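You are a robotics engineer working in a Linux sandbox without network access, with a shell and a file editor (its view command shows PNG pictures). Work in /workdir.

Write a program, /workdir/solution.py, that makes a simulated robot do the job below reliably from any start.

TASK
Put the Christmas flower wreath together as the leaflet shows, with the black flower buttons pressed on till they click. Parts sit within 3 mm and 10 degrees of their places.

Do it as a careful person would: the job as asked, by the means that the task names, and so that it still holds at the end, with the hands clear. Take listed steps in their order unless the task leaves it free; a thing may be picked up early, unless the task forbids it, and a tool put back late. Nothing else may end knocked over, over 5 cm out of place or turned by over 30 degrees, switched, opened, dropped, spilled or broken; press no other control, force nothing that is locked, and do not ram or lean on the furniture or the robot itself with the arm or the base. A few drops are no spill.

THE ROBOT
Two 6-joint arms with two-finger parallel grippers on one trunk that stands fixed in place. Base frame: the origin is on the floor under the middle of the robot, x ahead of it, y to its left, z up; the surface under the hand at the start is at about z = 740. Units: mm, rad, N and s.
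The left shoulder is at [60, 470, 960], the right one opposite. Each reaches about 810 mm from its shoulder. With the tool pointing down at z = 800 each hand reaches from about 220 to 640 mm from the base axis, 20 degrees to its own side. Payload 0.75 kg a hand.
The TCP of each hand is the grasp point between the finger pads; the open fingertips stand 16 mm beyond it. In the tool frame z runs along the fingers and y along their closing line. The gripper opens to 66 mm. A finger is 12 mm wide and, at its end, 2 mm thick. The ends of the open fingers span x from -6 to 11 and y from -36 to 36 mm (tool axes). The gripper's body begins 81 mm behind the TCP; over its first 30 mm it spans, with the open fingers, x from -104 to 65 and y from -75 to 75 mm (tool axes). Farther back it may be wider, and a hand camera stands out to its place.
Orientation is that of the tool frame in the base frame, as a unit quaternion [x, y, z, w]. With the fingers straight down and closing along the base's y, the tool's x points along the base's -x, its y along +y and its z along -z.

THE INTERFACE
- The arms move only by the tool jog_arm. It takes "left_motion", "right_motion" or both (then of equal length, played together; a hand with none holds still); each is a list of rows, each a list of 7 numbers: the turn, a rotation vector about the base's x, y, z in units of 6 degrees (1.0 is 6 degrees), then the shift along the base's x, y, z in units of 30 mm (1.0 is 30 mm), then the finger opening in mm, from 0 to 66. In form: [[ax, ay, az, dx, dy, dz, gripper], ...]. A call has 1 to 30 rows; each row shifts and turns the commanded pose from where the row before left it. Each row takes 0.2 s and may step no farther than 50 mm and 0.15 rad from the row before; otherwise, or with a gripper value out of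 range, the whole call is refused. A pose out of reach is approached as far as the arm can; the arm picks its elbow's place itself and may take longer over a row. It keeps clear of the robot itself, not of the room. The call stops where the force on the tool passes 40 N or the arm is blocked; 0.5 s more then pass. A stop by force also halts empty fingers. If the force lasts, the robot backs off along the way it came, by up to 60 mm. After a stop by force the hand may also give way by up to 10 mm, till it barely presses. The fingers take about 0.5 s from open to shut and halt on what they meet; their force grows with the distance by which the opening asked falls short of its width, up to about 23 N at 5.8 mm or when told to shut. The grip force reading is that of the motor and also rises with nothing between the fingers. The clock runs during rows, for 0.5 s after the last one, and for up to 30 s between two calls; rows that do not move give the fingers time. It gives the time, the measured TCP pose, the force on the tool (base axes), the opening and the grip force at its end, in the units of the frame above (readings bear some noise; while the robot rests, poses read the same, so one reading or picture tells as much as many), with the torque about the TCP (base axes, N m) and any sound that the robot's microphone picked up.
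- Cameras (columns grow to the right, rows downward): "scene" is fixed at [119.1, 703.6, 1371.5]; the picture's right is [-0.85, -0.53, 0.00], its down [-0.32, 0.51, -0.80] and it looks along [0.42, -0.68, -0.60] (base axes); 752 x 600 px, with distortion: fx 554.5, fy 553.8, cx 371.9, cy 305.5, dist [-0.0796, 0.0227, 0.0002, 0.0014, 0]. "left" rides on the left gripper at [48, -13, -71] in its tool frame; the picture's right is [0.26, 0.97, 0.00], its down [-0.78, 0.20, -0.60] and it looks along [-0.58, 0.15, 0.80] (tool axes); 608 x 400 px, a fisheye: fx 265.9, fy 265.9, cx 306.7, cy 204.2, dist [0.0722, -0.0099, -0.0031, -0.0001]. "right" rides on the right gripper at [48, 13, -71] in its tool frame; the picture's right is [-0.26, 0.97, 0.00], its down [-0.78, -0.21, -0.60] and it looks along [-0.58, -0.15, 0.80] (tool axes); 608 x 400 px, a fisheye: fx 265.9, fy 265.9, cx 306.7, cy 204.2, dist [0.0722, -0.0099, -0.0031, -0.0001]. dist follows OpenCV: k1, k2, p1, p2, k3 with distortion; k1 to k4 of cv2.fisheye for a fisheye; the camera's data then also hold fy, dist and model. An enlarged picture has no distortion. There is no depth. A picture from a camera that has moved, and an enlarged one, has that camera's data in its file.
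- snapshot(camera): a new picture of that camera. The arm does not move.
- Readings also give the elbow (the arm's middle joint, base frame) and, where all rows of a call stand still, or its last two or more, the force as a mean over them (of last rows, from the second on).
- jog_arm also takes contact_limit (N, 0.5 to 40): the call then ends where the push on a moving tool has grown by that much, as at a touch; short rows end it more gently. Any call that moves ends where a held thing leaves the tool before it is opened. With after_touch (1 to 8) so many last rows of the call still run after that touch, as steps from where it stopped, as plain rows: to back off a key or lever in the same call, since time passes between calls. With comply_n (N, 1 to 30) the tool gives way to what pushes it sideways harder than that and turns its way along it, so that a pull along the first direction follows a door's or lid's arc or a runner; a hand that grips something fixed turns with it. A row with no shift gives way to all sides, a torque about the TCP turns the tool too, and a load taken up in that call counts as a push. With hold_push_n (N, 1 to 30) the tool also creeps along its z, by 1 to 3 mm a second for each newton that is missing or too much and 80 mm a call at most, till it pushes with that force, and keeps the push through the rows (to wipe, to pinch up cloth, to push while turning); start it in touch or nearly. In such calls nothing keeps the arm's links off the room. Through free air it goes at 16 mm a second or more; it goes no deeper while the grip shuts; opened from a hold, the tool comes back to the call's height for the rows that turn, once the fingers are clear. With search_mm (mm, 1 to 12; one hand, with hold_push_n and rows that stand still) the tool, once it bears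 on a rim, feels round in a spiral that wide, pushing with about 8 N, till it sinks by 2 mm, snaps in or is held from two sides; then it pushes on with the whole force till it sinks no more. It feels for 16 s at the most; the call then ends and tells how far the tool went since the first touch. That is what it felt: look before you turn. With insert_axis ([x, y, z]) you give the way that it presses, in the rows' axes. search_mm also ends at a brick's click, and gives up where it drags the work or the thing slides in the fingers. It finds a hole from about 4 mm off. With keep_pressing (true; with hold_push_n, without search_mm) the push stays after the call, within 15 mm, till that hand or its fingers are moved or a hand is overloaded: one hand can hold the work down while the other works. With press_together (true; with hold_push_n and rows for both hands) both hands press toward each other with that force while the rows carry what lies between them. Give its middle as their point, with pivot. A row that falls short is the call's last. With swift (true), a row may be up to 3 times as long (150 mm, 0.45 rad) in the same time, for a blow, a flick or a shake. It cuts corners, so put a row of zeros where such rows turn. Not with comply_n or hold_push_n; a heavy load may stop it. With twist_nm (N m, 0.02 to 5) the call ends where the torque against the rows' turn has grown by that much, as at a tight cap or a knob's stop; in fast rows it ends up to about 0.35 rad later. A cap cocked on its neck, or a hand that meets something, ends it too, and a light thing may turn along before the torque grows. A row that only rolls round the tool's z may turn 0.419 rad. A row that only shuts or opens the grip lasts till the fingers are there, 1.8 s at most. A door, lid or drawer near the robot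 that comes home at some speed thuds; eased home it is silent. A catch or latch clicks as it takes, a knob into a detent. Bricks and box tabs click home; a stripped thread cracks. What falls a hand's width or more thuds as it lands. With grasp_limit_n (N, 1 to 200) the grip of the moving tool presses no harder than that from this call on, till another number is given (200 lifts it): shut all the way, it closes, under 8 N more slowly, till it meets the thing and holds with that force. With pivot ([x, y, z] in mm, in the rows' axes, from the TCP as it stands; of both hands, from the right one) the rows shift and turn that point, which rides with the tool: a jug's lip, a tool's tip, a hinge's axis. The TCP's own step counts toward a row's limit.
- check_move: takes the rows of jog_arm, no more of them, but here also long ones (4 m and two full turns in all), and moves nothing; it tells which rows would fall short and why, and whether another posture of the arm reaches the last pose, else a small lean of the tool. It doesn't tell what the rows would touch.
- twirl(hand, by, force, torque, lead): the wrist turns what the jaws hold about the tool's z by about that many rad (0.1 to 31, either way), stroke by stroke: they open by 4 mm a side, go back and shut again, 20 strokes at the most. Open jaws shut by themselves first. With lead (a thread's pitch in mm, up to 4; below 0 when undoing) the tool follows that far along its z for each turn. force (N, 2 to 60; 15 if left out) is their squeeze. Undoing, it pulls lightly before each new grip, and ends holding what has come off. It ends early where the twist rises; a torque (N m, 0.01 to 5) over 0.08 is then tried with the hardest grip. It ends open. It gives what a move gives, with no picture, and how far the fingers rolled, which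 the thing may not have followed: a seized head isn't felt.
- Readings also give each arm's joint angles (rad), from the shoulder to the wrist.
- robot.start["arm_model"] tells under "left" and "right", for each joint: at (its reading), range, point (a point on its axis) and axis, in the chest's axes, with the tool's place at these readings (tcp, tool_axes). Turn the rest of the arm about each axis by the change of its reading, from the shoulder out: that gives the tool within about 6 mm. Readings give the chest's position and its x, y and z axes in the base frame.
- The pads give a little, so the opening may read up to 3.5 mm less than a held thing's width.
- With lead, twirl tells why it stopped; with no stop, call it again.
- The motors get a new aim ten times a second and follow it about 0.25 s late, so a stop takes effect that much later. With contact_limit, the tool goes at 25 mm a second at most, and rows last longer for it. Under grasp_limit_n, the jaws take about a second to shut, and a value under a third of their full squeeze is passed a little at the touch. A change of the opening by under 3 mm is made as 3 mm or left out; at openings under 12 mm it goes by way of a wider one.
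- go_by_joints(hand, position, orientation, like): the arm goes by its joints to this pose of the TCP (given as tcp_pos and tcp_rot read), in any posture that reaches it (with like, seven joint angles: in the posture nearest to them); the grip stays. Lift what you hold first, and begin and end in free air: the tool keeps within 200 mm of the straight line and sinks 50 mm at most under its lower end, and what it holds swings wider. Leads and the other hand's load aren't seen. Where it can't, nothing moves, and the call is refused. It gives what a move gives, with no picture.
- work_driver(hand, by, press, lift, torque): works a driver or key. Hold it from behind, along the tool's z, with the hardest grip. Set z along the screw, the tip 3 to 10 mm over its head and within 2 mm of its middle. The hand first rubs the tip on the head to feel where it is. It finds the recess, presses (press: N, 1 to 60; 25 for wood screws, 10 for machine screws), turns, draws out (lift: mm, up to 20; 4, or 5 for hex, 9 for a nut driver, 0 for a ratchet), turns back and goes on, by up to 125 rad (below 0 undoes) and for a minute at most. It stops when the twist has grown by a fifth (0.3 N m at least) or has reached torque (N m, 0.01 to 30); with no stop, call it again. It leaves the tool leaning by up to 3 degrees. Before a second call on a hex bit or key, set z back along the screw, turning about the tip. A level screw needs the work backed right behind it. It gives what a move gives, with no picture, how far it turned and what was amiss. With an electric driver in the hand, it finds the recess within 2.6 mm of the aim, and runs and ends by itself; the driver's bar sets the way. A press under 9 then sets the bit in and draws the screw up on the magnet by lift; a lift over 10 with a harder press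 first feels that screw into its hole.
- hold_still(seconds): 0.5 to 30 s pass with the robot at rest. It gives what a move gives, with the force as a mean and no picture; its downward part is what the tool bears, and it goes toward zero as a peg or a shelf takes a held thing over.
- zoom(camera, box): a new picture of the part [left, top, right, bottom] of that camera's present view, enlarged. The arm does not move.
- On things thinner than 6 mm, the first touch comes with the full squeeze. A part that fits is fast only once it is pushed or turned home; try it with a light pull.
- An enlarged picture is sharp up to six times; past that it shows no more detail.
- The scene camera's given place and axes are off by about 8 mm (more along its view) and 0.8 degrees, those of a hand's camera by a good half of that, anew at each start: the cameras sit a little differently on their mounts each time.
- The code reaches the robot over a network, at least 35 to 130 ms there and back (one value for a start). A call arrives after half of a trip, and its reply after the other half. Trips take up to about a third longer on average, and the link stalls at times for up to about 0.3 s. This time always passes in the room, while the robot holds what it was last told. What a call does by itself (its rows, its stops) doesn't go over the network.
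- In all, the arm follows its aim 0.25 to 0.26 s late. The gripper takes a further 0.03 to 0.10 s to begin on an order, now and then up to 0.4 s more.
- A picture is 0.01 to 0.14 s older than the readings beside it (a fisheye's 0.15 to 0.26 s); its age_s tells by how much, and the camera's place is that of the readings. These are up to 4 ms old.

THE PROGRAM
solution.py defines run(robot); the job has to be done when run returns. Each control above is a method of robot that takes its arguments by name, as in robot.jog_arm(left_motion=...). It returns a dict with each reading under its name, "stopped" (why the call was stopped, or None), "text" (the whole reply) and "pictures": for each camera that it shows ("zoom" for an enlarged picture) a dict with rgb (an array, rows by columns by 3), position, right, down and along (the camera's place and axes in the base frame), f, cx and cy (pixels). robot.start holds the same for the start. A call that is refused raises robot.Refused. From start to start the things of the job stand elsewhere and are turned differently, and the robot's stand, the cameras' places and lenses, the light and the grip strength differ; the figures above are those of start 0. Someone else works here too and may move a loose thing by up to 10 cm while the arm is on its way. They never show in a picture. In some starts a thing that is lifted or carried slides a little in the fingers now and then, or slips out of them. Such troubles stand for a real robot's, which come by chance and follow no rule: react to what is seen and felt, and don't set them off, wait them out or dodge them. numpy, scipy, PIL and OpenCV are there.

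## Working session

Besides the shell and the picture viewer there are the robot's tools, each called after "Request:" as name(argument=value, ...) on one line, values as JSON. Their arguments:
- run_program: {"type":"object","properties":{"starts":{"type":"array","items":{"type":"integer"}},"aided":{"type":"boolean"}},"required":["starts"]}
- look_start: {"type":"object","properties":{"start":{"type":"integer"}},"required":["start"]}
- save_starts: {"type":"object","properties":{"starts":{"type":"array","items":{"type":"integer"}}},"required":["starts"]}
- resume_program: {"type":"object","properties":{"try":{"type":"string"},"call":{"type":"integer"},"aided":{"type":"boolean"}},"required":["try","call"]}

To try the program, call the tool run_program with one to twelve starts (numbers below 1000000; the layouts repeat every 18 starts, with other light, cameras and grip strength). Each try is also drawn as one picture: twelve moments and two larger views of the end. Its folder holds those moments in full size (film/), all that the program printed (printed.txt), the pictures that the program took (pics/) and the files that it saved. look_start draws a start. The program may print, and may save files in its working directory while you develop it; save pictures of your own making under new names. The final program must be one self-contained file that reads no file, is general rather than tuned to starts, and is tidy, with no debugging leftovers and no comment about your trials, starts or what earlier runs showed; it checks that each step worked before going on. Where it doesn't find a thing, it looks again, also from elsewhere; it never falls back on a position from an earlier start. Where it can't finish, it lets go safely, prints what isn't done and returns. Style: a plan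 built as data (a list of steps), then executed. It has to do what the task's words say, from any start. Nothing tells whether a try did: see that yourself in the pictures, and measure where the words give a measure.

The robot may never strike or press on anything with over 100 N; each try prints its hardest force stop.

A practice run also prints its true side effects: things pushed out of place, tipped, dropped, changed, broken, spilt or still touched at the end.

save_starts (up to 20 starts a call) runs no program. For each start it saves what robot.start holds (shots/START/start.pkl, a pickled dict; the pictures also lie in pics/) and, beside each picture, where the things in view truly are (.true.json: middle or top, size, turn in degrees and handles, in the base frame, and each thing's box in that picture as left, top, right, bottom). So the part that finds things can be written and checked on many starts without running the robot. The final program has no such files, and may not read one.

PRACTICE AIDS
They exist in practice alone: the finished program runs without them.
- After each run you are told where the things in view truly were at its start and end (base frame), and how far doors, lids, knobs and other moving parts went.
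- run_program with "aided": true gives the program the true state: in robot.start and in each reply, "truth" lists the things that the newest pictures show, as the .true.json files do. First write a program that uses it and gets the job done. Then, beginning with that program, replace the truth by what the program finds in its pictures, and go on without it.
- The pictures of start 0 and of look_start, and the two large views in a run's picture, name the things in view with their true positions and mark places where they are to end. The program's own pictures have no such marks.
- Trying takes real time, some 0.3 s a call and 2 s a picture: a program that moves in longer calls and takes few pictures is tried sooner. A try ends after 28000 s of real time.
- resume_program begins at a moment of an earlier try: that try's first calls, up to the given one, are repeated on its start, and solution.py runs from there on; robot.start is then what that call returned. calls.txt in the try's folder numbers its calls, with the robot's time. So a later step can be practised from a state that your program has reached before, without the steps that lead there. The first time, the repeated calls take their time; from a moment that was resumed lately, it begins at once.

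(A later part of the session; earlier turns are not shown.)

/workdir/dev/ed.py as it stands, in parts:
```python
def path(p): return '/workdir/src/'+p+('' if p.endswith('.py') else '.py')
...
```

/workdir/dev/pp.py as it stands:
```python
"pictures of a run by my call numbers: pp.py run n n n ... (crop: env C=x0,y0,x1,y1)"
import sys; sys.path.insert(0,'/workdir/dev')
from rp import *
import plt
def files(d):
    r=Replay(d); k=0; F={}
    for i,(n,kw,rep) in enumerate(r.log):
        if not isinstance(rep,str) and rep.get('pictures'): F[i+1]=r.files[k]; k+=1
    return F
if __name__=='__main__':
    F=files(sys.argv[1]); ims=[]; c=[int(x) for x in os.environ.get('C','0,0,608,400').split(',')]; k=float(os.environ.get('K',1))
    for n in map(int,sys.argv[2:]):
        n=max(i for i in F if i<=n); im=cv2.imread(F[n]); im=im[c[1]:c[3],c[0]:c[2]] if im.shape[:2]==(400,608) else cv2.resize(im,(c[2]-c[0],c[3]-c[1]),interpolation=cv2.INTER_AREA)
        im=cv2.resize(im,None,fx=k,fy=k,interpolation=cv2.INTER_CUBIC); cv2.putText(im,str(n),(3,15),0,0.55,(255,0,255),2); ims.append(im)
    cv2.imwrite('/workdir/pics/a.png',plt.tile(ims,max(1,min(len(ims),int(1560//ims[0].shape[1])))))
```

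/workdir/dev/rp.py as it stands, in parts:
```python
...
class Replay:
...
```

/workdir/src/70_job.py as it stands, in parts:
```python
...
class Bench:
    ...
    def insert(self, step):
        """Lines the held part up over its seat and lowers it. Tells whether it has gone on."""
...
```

View /workdir/pics/a.png

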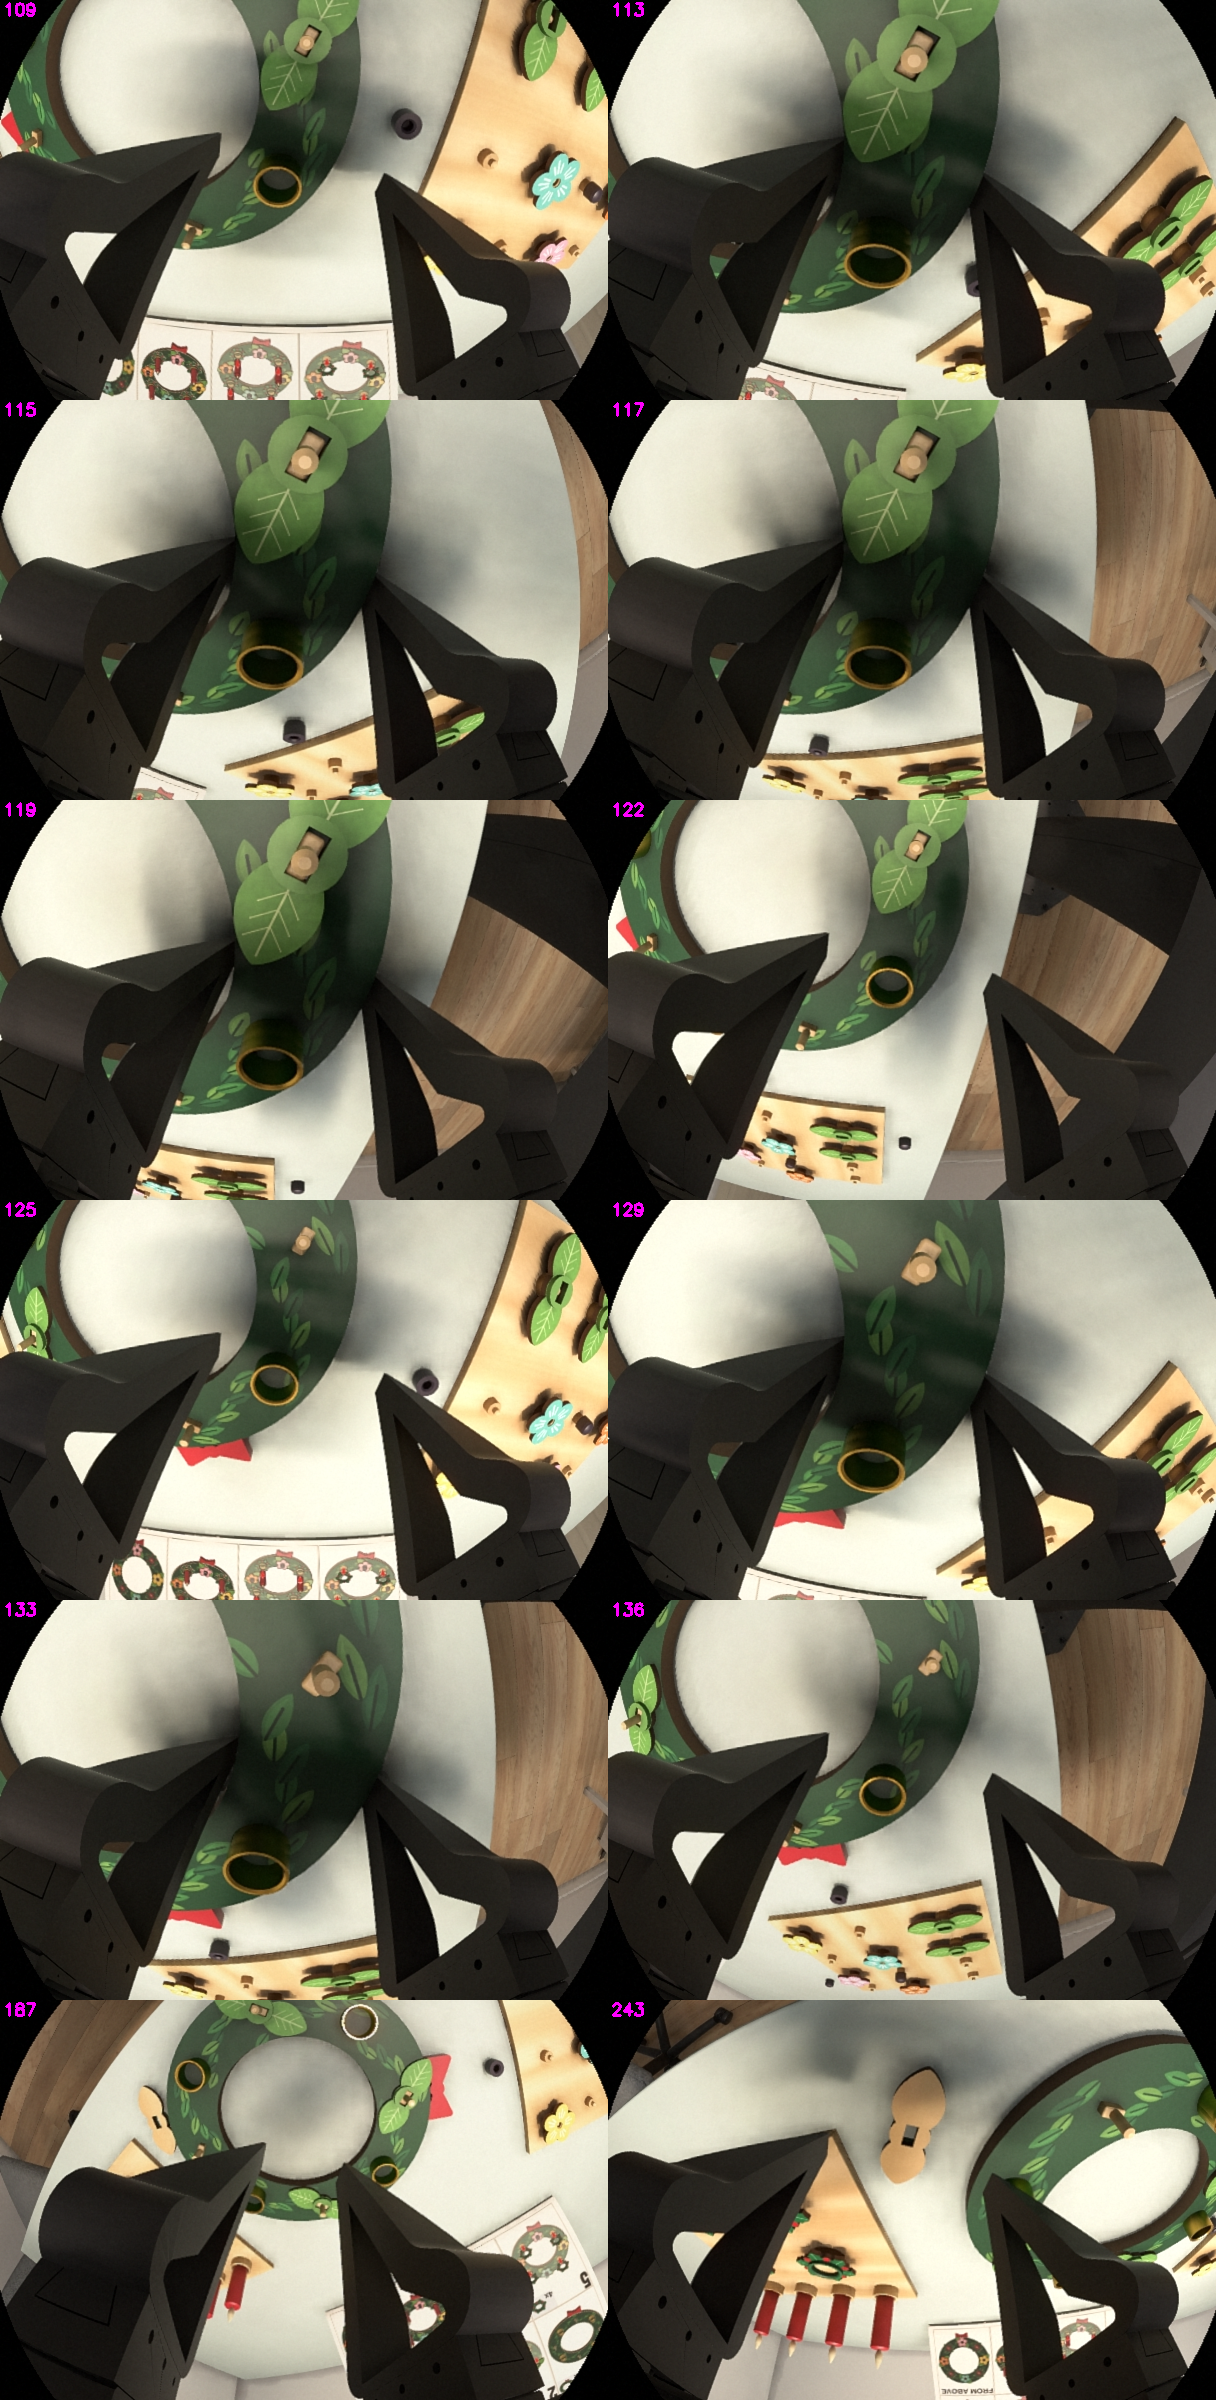

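```bash
cd /workdir; cat src/60_slide.py; cat src/20_shapes.py
```

```text
# ---------------------------------------------------------------- planning slides of the ring

BAND_GRIPS = [pose(yaw=radians(at + peg)) @ pose(RING_MIDDLE, 0, -9, side * pi / 2)
              for peg in range(0, 360, 90) for at in (25, 65) for side in (1, -1)]
BOW_CORNERS = np.array([(146, -29), (146, 0), (146, 29), (130, -29), (130, 29)]) @ (1, 1j)


def flat(T):
    return complex(T[0, 3], T[1, 3])


class Floor:
    """A map of the bare table around a place. Places on it are complex numbers."""

    STEP, HALF = 2.0, 360

    def __init__(self, centre):
        self.points = grid(centre, self.HALF, TABLE + 2, self.STEP)
        self.places = self.points[..., :2] @ (1, 1j)
        self.seen, self.edges = np.zeros(self.places.shape, bool), np.zeros(self.places.shape, bool)
        self.distance = None

    def add(self, view):
        seen, edges = clutter(view, self.points)
        self.seen |= seen
        self.edges |= edges

    def trust(self, place, radius):
        self.seen |= abs(self.places - place) < radius

    def blind_spot(self, radius):
        """The middle of the widest unseen patch within a radius; None if there are only thin gaps."""
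        width = ndimage.distance_transform_edt(~self.seen) * self.STEP
        width[abs(self.places - self.places.mean()) > radius] = 0
        return self.points.reshape(-1, 3)[width.argmax(), :2] if width.max() > 12 else None

    def close(self):
        """Ends the survey: what was not seen counts as taken, unless it is a thin gap."""
        labels, _ = ndimage.label(self.edges, np.ones((3, 3)))
        solid = self.edges & (np.bincount(labels.ravel()) > 10)[labels]
        unseen = ndimage.binary_opening(~self.seen, iterations=9, border_value=1)
        self.distance = ndimage.distance_transform_edt(np.pad(~(solid | unseen), 1))[1:-1, 1:-1] * self.STEP

    def room(self, places):
        index = (places - self.places[0, 0]) / self.STEP
        return self.distance[tuple(np.clip(np.round(part).astype(int), 0, len(self.places) - 1)
                                   for part in (index.imag, index.real))]

    def room_for_ring(self, centres, yaws):
        bow = centres[..., None] + np.exp(1j * yaws)[..., None] * BOW_CORNERS
        return np.minimum(self.room(centres) - RING_OUTER, self.room(bow).min(-1))


def plan_slide(floor, wreath, arms, seats, reach):
    """The best next straight slide of the ring to bring seats within reach of the first arm.

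    Gives the arm, its grip on the band and the ring's new pose as seen from the old one,
    or None where no slide helps.
    """
    centre, yaw = flat(wreath.T), heading(wreath.T)
    ticks, turns = np.arange(-27, 28) * 8.0, np.arange(-12, 12) * pi / 12
    x, y, turn = np.meshgrid(ticks, ticks, turns, indexing="ij")
    shift, here = x + 1j * y, (27, 27, 12)
    room = floor.room_for_ring(centre + shift, yaw + turn)
    margin = min(7, room[here] - 1)
    free, toll = room >= margin, 0.5 + 0.06 * np.maximum(16 - room, 0)

    places = (centre + shift)[..., None] + np.exp(1j * (yaw + turn))[..., None] * [flat(s) for s in seats]
    beyond = abs(places - complex(*arms[0].shoulder[:2])) - reach
    count = (beyond < 0).sum(-1)
    worth = 16 * count + np.clip(-beyond, 0, 25).sum(-1) / 10 + 0.15 * np.minimum(room, 25)
    cost = np.where(free & (count > 0), -worth, np.inf)
    for _ in range(70):
        nearby = np.min([np.roll(cost, way, axis) for axis in range(3) for way in (1, -1)], 0)
        cost = np.where(free, np.minimum(cost, nearby + toll), np.inf)

    better = (cost < cost[here]) & (abs(turn) < radians(125))
    if count[here]:
        better &= (cost < -worth[here] - 8) & ((count > count[here]) | (cost < cost[here] - 2.5))
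    effort = cost + 0.02 * abs(shift) + 0.8 * abs(turn) - 2 * (cost == -worth)
    shift, turn, effort = shift[better], turn[better], effort[better]
    along = np.linspace(0, 1, 13)
    centres, yaws = centre + shift[:, None] * along, yaw + turn[:, None] * along
    room = floor.room_for_ring(centres, yaws)
    effort = np.where(room.min(1) >= margin - 1, effort + 0.2 * np.maximum(16 - room[:, -1], 0), np.inf)

    choice, least = None, np.inf
    for arm, grip in ((arm, grip) for arm in arms for grip in BAND_GRIPS):
        if not len(effort) or clearance(apply(grip, hand_points(OPEN)), wreath.posts()) < 1:
            continue
        outward = np.exp(1j * yaws) * flat(grip)
        hand = centres + outward - complex(*arm.shoulder[:2])
        roll = wrap(yaws + heading(grip) - np.angle(hand))
        finger = floor.room(centres + outward * (1 + 37 / RING_MIDDLE))[:, [0, -1]]
        possible = ((abs(hand) < FULL_REACH - 12) & (abs(roll) < ROLL_LIMIT - 0.1)).all(1) & (finger > 4).all(1)
        total = np.where(possible, effort + 4 * (arm is not arms[0]) + abs(hand).max(1) / 60, np.inf)
        k = total.argmin()
        if total[k] < least:
            local = shift[k] * np.exp(-1j * yaw)
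            choice, least = (arm, grip, (local.real, local.imag, turn[k])), total[k]
    note('plan',cost[here],count[here],margin,len(effort),least,choice and choice[0].side,np.array(choice[2] if choice else 0))  #DEV
    return choice


# ---------------------------------------------------------------- edge models
# A model maps the camera's place, in the thing's frame, to rows of visible edge points:
# point, tangent, outward normal, colour step from outside to inside (zero: any), weight.

ANY = np.zeros(3)
BRIGHT = np.ones(3) / 3 ** 0.5
GREEN = np.array([-1, 1, 0]) / 2 ** 0.5
RED = -GREEN
WAX = np.array([0.45, -0.89, 0])


def edges(points, tangent, normal, shade, weight=1.0):
    columns = [np.broadcast_to(c, (len(points), 3)) for c in (points, tangent, normal, shade)]
    return np.column_stack(columns + [np.broadcast_to(weight, len(points))])


def line(a, b, normal, shade, count, weight=1.0):
    along = np.subtract(b, a)
    points = a + (np.arange(count)[:, None] + 0.5) / count * along
    return edges(points, along / norm(along), normal, shade, weight)


def circle(radius, count, centre=(0, 0)):
    """A flat curve, as rows of x, y and normal; a negative radius makes a hole."""
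    u = unit((np.arange(count) + 0.5) * 2 * pi / count)
    return np.c_[centre + abs(radius) * u, np.sign(radius) * u]


def polyline(corners, count):
    corners = np.array(corners, float)
    steps = np.diff(corners, axis=0)
    length = np.r_[0, np.cumsum(norm(steps, axis=1))]
    s = (np.arange(count) + 0.5) * length[-1] / count
    t = steps[np.searchsorted(length, s) - 1]
    return np.c_[np.interp(s, length, corners[:, 0]), np.interp(s, length, corners[:, 1]),
                 t[:, ::-1] * [1, -1] / norm(t, axis=1)[:, None]]


def stroke(a, b, width, count):
    middle = polyline([a, b], count)
    return np.vstack([np.c_[middle[:, :2] + s * middle[:, 2:] * width / 2, s * middle[:, 2:]]
                      for s in (1, -1)])


def repeated(times, *curves, mirror=True):
    c = np.vstack(curves)
    if mirror:
        c = np.r_[c, c * [1, -1, 1, -1]]
    turns = [rot(UP * 2 * pi * i / times)[:2, :2].T for i in range(times)]
    return np.vstack([np.c_[c[:, :2] @ R, c[:, 2:] @ R] for R in turns])


def rim(curve, z, shade, weight=1.0):
    zero = np.zeros(len(curve))
    return edges(np.c_[curve[:, :2], zero + z], np.c_[-curve[:, 3], curve[:, 2], zero],
                 np.c_[curve[:, 2:], zero], shade, weight)


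def facing(curve, eye):
    """Cosine between the wall under a curve and the line of sight."""
    to_eye = eye[:2] - curve[:, :2]
    return (to_eye * curve[:, 2:]).sum(1) / np.sqrt((to_eye ** 2).sum(1) + eye[2] ** 2)


def plate(curve, bottom, top, eye, shade=BRIGHT):
    f = facing(curve, eye)
    return np.r_[rim(curve, top, np.where(f[:, None] > 0.05, shade, ANY),
                     np.where(abs(f - 0.03) < 0.06, 0.3, 1.0)),
                 rim(curve, bottom, ANY, (f > 0.2) * 0.3)]


def flanks(centre, radius, bottom, top, eye, shade, count, weight=1.0):
    """The two outlines of an upright cylinder."""
    to_eye = eye[:2] - centre
    half = np.arccos(min(radius / (norm(to_eye) + 1e-9), 1))
    weight *= norm(to_eye) > radius + 0.12 * eye[2]
    return np.vstack([line(np.r_[centre + radius * u, bottom], np.r_[centre + radius * u, top],
                           np.r_[u, 0], shade, count, weight)
                      for u in unit(np.arctan2(to_eye[1], to_eye[0]) + np.array([half, -half]))])


def behind(rows, eye, posts):
    """The rows that the upright cylinders (x, y, radius, top) do not hide."""
    posts = np.reshape(posts, (-1, 4))
    ray = ((eye[:2] - rows[:, :2]) @ (1, 1j))[:, None]
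    start = (rows[:, :2] @ (1, 1j))[:, None] - posts[:, :2] @ (1, 1j)
    end = (posts[:, 3] - rows[:, 2:3]) / (eye[2] - rows[:, 2:3])
    t = np.clip(-(start * ray.conj()).real / (abs(ray) ** 2 + 1e-9), 0, np.maximum(end, 0))
    return rows[((end < 1e-3) | (abs(start + t * ray) > posts[:, 2])).all(1)]


def lathe(profile):
    u = unit(np.arange(48) * pi / 24)
    return np.vstack([np.c_[r * u, np.full(48, z)] for r, z in profile])


def silhouette(body, eye, shade, count):
    """The outline of a convex body, given as points."""
    middle = body.mean(0)
    ahead = (middle - eye) / norm(middle - eye)
    right = np.cross(ahead, [0.6, 0.8, 0])
    rays = body - eye
    uv = rays @ np.c_[right, np.cross(ahead, right)] / (rays @ ahead)[:, None]
    hull = cv2.convexHull(np.float32(uv * 1e3), returnPoints=False).ravel()
    hull = np.r_[hull, hull[0]]
    length = np.r_[0, np.cumsum(norm(np.diff(uv[hull], axis=0), axis=1))]
    s = (np.arange(count) + 0.5) * length[-1] / count
    points = np.stack([np.interp(s, length, c) for c in body[hull].T], 1)
    tangent = np.diff(body[hull], axis=0)[np.searchsorted(length, s) - 1]
    normal = np.cross(tangent, points - eye)
    normal *= (np.sign((normal * (points - middle)).sum(1)) / norm(normal, axis=1))[:, None]
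    return edges(points, tangent / norm(tangent, axis=1)[:, None], normal, shade)


LEAF_OUTLINE = repeated(2, polyline(
    [(38.5, 0), (37.4, 2.44), (35, 5.15), (31.2, 8.37), (27.1, 10.76), (23, 12.39), (18.4, 13),
     (14.7, 12.66), (10.5, 11.23), (8, 9.6)], 24))
LEAF_VEINS = np.r_[
    repeated(2, *[stroke((x + 1.5, 1.6), (x + 6, 6.5), 0.55, 3) for x in (12, 18, 24)]),
    repeated(2, stroke((13, 0), (35, 0), 0.85, 10), mirror=False)]
LEAF_SLOT = repeated(2, polyline([(0, 3.38), (6.4, 3.38)], 5), polyline([(6.95, 2.9), (6.95, 0)], 3))

PETAL = np.linspace(0, 1.52, 20)
FLOWER_OUTLINE = repeated(5, polyline((14.6, 0) + unit(PETAL) * (10.4, 9.5), 11))
FLOWER_STROKES = np.r_[
    repeated(5, stroke(9.3 * unit(radians(16)), 15.5 * unit(radians(16)), 1.36, 3)),
    repeated(5, stroke((9.3, 0), (19, 0), 1.36, 5), [(8.3, 0, -1, 0), (19.8, 0, 1, 0)], mirror=False)]

BERRY = 20.62 * unit(pi / 6)
COLLAR_OUTLINE = repeated(
    6, polyline([(29.5, 0), (28.7, 1.82), (26.3, 3.44), (24.3, 6.81)], 7),
    polyline([(24.1, 6.81), (21.9, 5.4)], 2),
    polyline(BERRY + 3.87 * unit(radians(np.linspace(-40, 30, 6))), 3))
COLLAR_BERRIES = repeated(6, circle(3.21, 14, BERRY), mirror=False)
COLLAR_VEINS = repeated(6, stroke((19, 0), (28, 0), 0.7, 5), mirror=False)

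BUTTON_PROFILE = np.array([(3.2, 1.3), (4.5, 0), (8, 0), (8, 9.6), (7.2, 12.2), (4.1, 14.2), (0.3, 14.7)])
BUTTON_BODY = lathe(BUTTON_PROFILE)
CANDLE_RADIUS, CANDLE_TOP = 10.4, 70.5
CANDLE_PROFILE = np.array([(CANDLE_RADIUS, 0), (CANDLE_RADIUS, CANDLE_TOP), (8.2, 72.3), (2, 72.3)])
FLAME_BODY = lathe([(2, 73), (4.05, 78.2), (3.15, 85.3), (0.55, 92.9)])


def leaf_edges(eye):
    blade = np.r_[plate(LEAF_OUTLINE, 0, 4.5, eye), rim(LEAF_VEINS, 4.5, BRIGHT, 0.6)]
    return np.r_[behind(blade, eye, [(0, 0, 11, 8)]), rim(LEAF_SLOT, 8, BRIGHT),
                 rim(circle(10.5, 40), 8, ANY, 0.5)]


def flower_edges(eye):
    return np.r_[plate(FLOWER_OUTLINE, 3.5, 8, eye), rim(FLOWER_STROKES, 8, BRIGHT, 0.7),
                 rim(circle(-4.15, 20), 8, ANY)]


def collar_edges(eye):
    holly = np.r_[plate(COLLAR_OUTLINE, 2, 6.5, eye, GREEN), rim(COLLAR_BERRIES, 6.5, RED),
                  rim(COLLAR_VEINS, 6.5, BRIGHT, 0.7)]
    hub = np.r_[circle(17.3, 48), circle(-14.8, 48)]
    return np.r_[behind(holly, eye, [(0, 0, 17.8, 10)]),
                 rim(hub, 10, BRIGHT, (facing(hub, eye) > 0.08) * 0.5)]


def creases(profile, eye):
    """The circles at the corners of a turned body's profile, but for the last, where they show."""
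    rows, before = [], False
    for (r, z), (dr, dz) in zip(profile, np.diff(profile, axis=0)):
        curve = circle(r, 32)
        sight = eye - np.c_[curve[:, :2], np.full(len(curve), z)]
        after = (dz * (sight[:, :2] * curve[:, 2:]).sum(1) - dr * sight[:, 2]) > 0.1 * np.hypot(dr, dz) * norm(eye)
        rows.append(rim(curve, z, ANY, after | before))
        before = after
    return np.vstack(rows)


def button_outline(eye):
    return silhouette(BUTTON_BODY, eye, -BRIGHT, 60)


def button_edges(eye):
    return np.r_[button_outline(eye), creases(BUTTON_PROFILE[0 if eye[2] < 0 else 2:6], eye)]


def whole_candle_edges(eye, shade=ANY):
    flame = silhouette(FLAME_BODY, eye, ANY, 30)
    return np.r_[flanks(np.zeros(2), CANDLE_RADIUS, 1, CANDLE_TOP - 2, eye, shade, 36), flame[flame[:, 2] > 75],
                 behind(creases(CANDLE_PROFILE, eye), eye, [(0, 0, 4.8, 88)])]


def candle_edges(eye):
    """A candle with its foot hidden in a holder or a cup."""
    rows = whole_candle_edges(eye, WAX)
    return rows[rows[:, 2] > 20]


RING_TOP, RING_OUTER, RING_INNER, RING_MIDDLE = TABLE + 14, 122.4, 72.3, 97.5
PEGS = RING_MIDDLE * unit(radians([0, 90, 180, 270]))
CUPS = RING_MIDDLE * unit(radians([45, 135, 225, 315]))
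PEG_HEIGHT, CUP_HEIGHT = 24.4, 16.0
BOW = np.array([(x, y, z) for x in (118, 147) for y in (-31, 31) for z in (-14, 0)])


def band_edges(eye):
    curve = np.r_[circle(RING_OUTER, 240), circle(-RING_INNER, 150)]
    f = facing(curve, eye)
    return np.r_[rim(curve, 0, np.where(f[:, None] > 0, GREEN, -BRIGHT), abs(f - 0.04) > 0.06),
                 rim(curve, TABLE - RING_TOP, -BRIGHT, (f > 0.1) * 0.3)]


def cup_edges(eye):
    rows = []
    for cup in CUPS:
        wall, bore = circle(13.3, 40, cup), circle(-11, 32, cup)
        rows += [rim(wall, CUP_HEIGHT, np.where(facing(wall, eye)[:, None] > -0.6, BRIGHT, ANY)),
                 rim(bore, CUP_HEIGHT - 1, BRIGHT, (facing(bore, eye) > -0.5) * 0.5)]
    return np.vstack(rows)


def peg_edges(peg, eye):
    tip = circle(2.95, 12, peg)
    return np.r_[flanks(peg, 2.95, 9, PEG_HEIGHT - 4, eye, RED, 6),
                 rim(tip, PEG_HEIGHT - 2, BRIGHT, facing(tip, eye) > -0.45)]


def finger_point(gap, side, far, outer, height):
    """A point on one of the four long edges of a finger."""
    x = 4.9 + 0.375 * height if far else -4.9 - 0.185 * height
    y = gap / 2 + (1.9 + 0.45 * height if outer else 0.103 * height - 0.17)
    return np.array([x, side * y, height])


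def finger_edges(gap, eye):
    rows = []
    for side in (1, -1):
        def at(far, outer, height):
            return finger_point(gap, side, far, outer, height)
        inside_seen = float(gap / 2 - side * eye[1] > 4)
        rows += [line(at(0, 1, 1), at(0, 1, 22), (-1, side, -0.5), -BRIGHT, 20),
                 line(at(1, 0, 1), at(1, 0, 55), (1, 0, 0), -BRIGHT, 30, inside_seen),
                 line(at(0, 0, 0) + (1, 0, 0), at(1, 0, 0) - (1, 0, 0), -UP, -BRIGHT, 12, inside_seen),
                 line(at(0, 0, 0), at(0, 1, 0), -UP, -BRIGHT, 2, 0.5)]
    return np.vstack(rows)


def finger_bodies(gap):
    """Convex pieces of the fingers, as points: the wedge, its knuckle and its base."""
    bodies = []
    for side in (1, -1):
        bodies.append([finger_point(gap, side, far, outer, h)
                       for far in (0, 1) for outer in (0, 1) for h in np.linspace(0, 70, 15)])
        across = side * (gap / 2 + np.linspace(6.9, 27, 4))
        bodies.append([(x, y, z) for x, z in circle(10.4, 16, (-12.7, 65.4))[:, :2] for y in across])
        bodies.append([(x, y * 1.04, z) for x in (-12.7, 0, 26.6) for y in across for z in (70, 85)])
    return [np.array(body) for body in bodies]
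```

```bash
cd /workdir; sed -n 135,186p runs/032_start115/notes.txt | grep -E "ring|HEARD|STOP|land" | cut -c1-150; grep -n -i -E "thud|click|heard|sound" runs/032_start115/calls.txt | head; head -5 runs/032_start115/calls.txt | cut -c1-250; python3 dev/pp.py 032_start115 125 136 147 152 158 161 171 175 181 184
```

```text
[140 193] land [ 2.12  0.04  1.64  2.62 -6.77  1.85] [-0.58  0.51  0.02  1.08  2.02  1.1 ]
[141 196] land [ 1.53  0.53  1.44 -1.27 -7.87 -2.09] [ 0.27  0.52  0.67  2.13 -0.69  1.84]
[142 198] land [ 1.53 -0.4   1.27 -0.92 -1.53  1.85] [ 0.88  0.74  1.25  1.62 -3.84  1.01]
[143 201] land [ 0.07 -0.01 -0.04  1.55 -2.92  1.83] [ 1.49  0.58  1.75  1.25 -4.45  1.75]
[149 209] ring [439.44  43.   753.37   0.1   -0.05  72.54] q 0.79 224 marks 98 152 [0.12 0.11 0.18 0.17 0.26 0.15]
[150 212] land [-1.38 -0.48 -0.65 -0.29  7.56 -3.03] [ 1.52  0.57  1.73  1.87 -5.62  2.48]
[151 214] land [-0.24 -0.1  -0.27  2.67  4.21 -4.97] [ 0.96  0.38  1.47  1.75 -2.59  1.27]
[152 214] ring [439.5   43.36 753.45   0.23  -0.01  72.57] q 0.77 226 marks 115 178 [0.12 0.09 0.11 0.16 0.21 0.12]
[158 221] ring [439.89  43.66 754.06   0.15   0.    72.67] q 0.76 189 marks 75 126 [0.13 0.1  0.1  0.14 0.15 0.15]
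[161 224] ring [439.96  42.37 754.04  -0.17   0.08  72.84] q 0.79 292 marks 147 222 [0.09 0.08 0.1  0.13 0.18 0.1 ]
[165 231] land [ 0.95  0.24  1.14  3.03 -5.5  -0.92] [ 0.87  0.34  1.36  2.82 -0.91 -0.72]
[171 238] ring [439.83  40.16 754.72  -0.1    0.03  72.58] q 0.80 220 marks 96 152 [0.11 0.12 0.16 0.23 0.18 0.14]
[172 240] land [-1.63  0.39 -1.26  0.75  0.28  1.09] [ 1.25  0.44  1.82  4.03 -3.11 -1.09]
[173 243] land [-1.86 -0.48 -2.75 -6.1   5.3  -1.65] [ 0.59  0.59  1.31  4.33 -3.   -0.65]
[174 246] land [ 0.22  0.16 -0.05  2.43  2.58  2.77] [-0.15  0.4   0.21  1.89 -0.88 -1.31]
[175 246] ring [439.71  40.55 754.31  -0.18   0.07  72.69] q 0.76 214 marks 105 174 [0.1  0.11 0.12 0.21 0.17 0.14]
[181 253] ring [440.26  40.78 753.81   0.01   0.    72.91] q 0.71 168 marks 68 126 [0.1  0.13 0.11 0.17 0.16 0.15]
[184 256] ring [439.61  40.02 754.14  -0.03   0.02  72.6 ] q 0.75 266 marks 137 222 [0.08 0.1  0.11 0.18 0.13 0.11]
[187 259] ring [438.79  40.44 753.98  -0.02   0.11  71.96] q 0.81 375 marks 175 245 [0.09 0.1  0.17 0.25 0.22 0.12]
1 4.6 s jog_arm
2 5.4 s go_by_joints
3 6.6 s jog_arm
4 6.7 s snapshot
5 8.4 s jog_arm
```

View /workdir/pics/a.png

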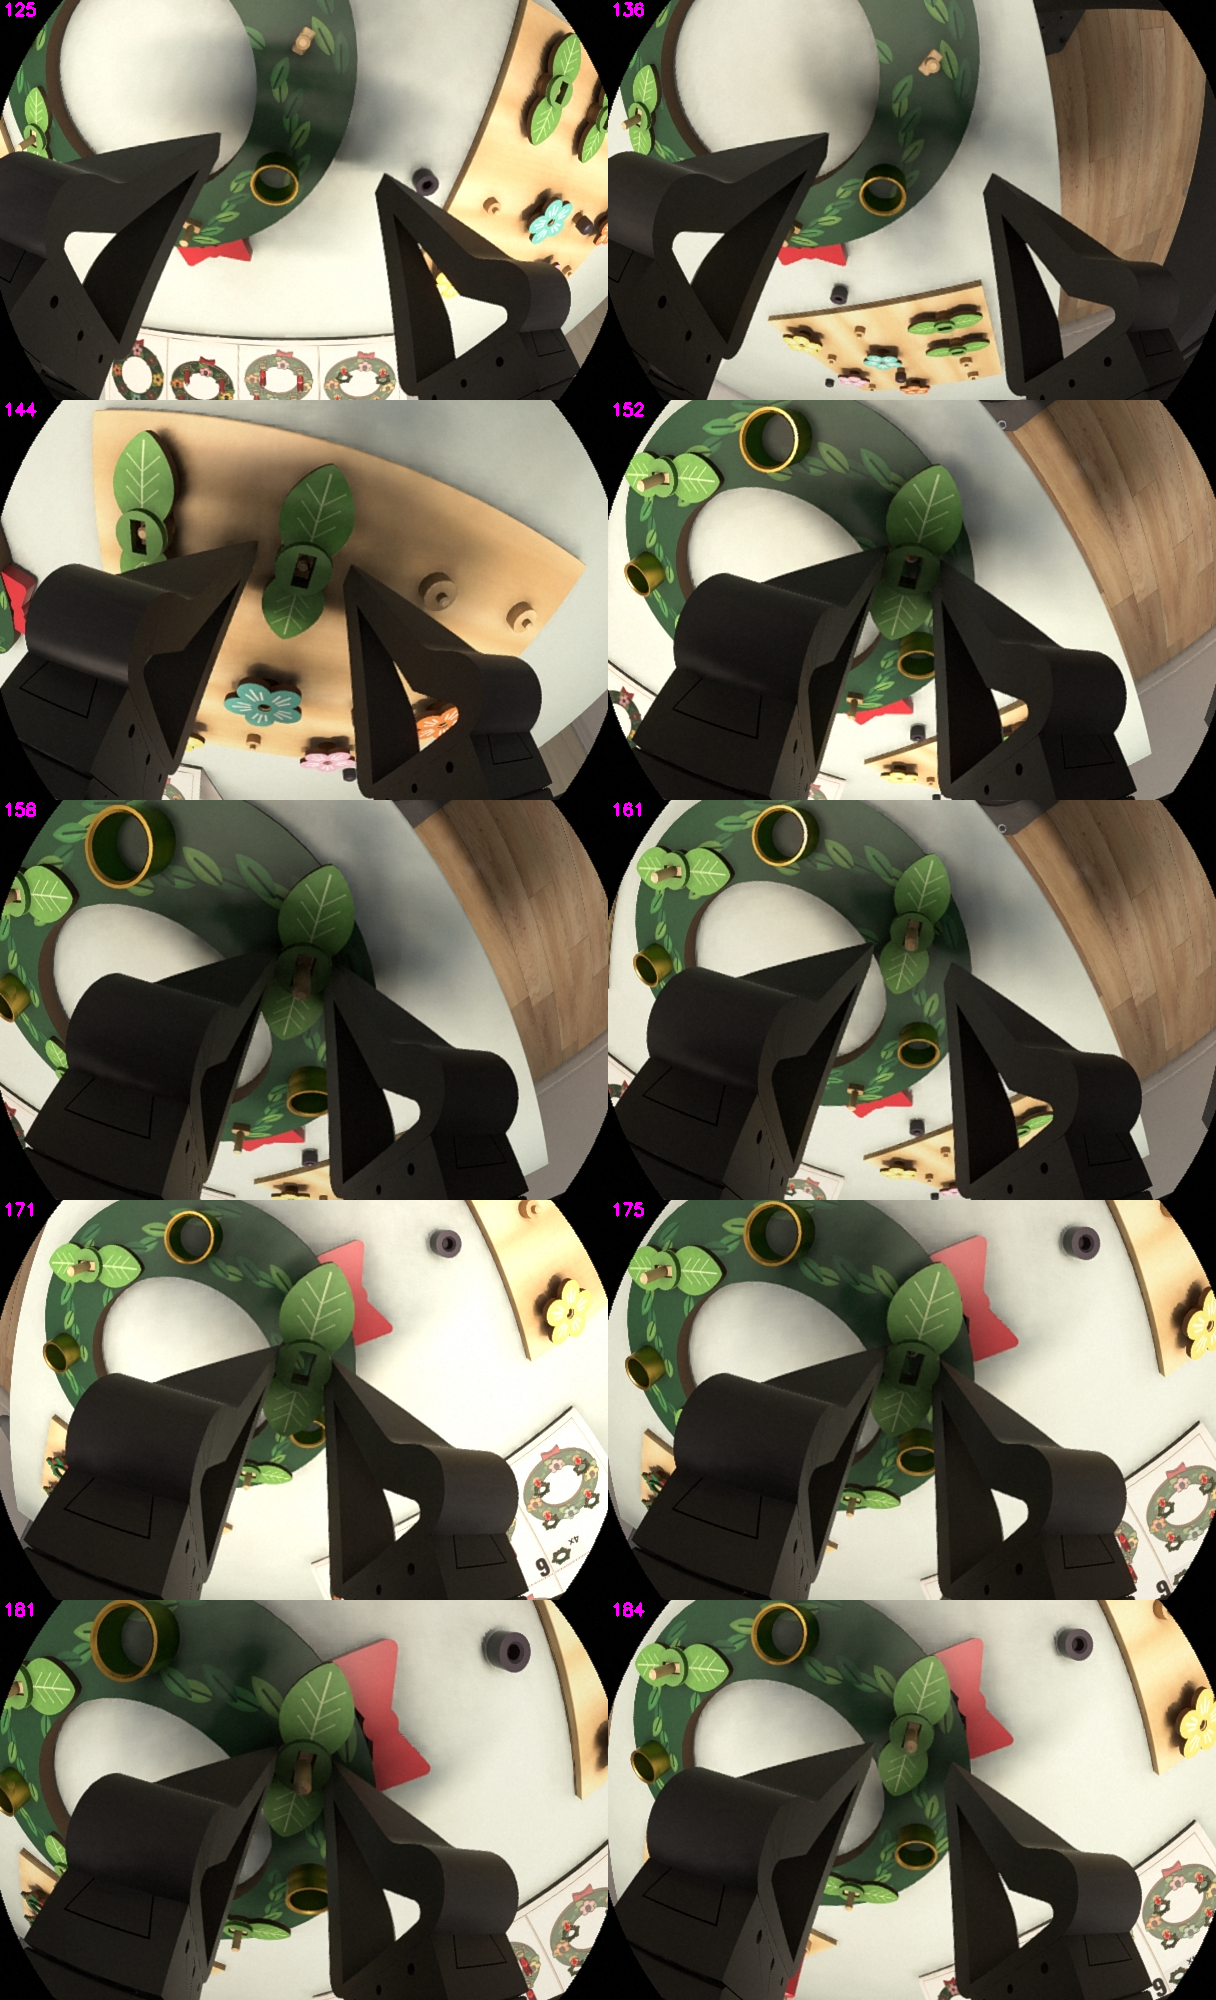

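```bash
cd /workdir; C=0,130,200,330 K=2.5 python3 dev/pp.py 032_start115 152 158 161 171 175 181 184 187; sed -n 176,190p runs/032_start115/calls.txt; python3 - <<'E'
import sys; sys.path.insert(0,'/workdir/dev')
from rp import *
r=Replay('032_start115')
for i in range(179,188):
    n,kw,rep=r.log[i]
    print(i+1,n,{k:(np.round(np.sum(v,0),2).tolist(),len(v)) if 'motion' in k else v for k,v in kw.items()}, rep.get('left_tcp_pos'),rep.get('left_wrist_force'),[ (k,rep[k]) for k in rep if 'sound' in k or 'hear' in k], rep.get('stopped'))
E
```

```text
176 247.3 s jog_arm
177 248.7 s jog_arm
178 250.1 s jog_arm
179 251.7 s jog_arm
180 253.1 s jog_arm
181 253.1 s snapshot
182 254.6 s jog_arm
183 256.0 s jog_arm
184 256.0 s snapshot
185 258.5 s jog_arm
186 259.3 s go_by_joints
187 259.4 s snapshot
188 261.8 s jog_arm
189 262.6 s go_by_joints
190 262.6 s snapshot
180 jog_arm {'left_motion': ([0.0, 0.0, 0.0, 0.0, 0.0, -0.18, 0.0], 4)} [472.4, 129.1, 771.2] [-1.3, 0.1, 9.8] [] None
181 snapshot {'camera': 'left'} None None [] None
182 jog_arm {'left_motion': ([0.0, 0.0, 0.0, 0.0, 0.0, 0.0, 93.0], 3)} [472.2, 129.1, 769.7] [-2.3, 1.0, 9.2] [] None
183 jog_arm {'left_motion': ([-0.27, -0.39, 0.1, 0.24, -0.15, 2.14, 124.0], 4)} [472.5, 128.9, 805.1] [0.4, -0.6, -7.6] [] None
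184 snapshot {'camera': 'left'} None None [] None
185 jog_arm {'left_motion': ([-0.34, -0.24, 1.39, -2.04, -2.07, 3.3, 279.0], 9)} [417.1, 64.8, 904.4] [0.0, 0.3, -6.9] [] None
186 go_by_joints {'hand': 'left', 'position': [419.9267109604213, 61.53583062037821, 934.9394526874546], 'like': [0.843, 0.695, 0.0, 1.04, 0.012, 1.377, -0.087], 'orientation': [0.4445513139448846, 0.8945992906691693, -0.022409560478114137, 0.039548072055076995]} [417.2, 64.7, 904.8] [2.6, -3.0, -5.9] [] None
187 snapshot {'camera': 'left'} None None [] None
188 jog_arm {'left_motion': ([-1.1, -0.72, -1.27, -1.03, -2.84, -2.34, 248.0], 8)} [386.9, -19.1, 855.8] [-9.2, 14.1, 0.5] [] None
```

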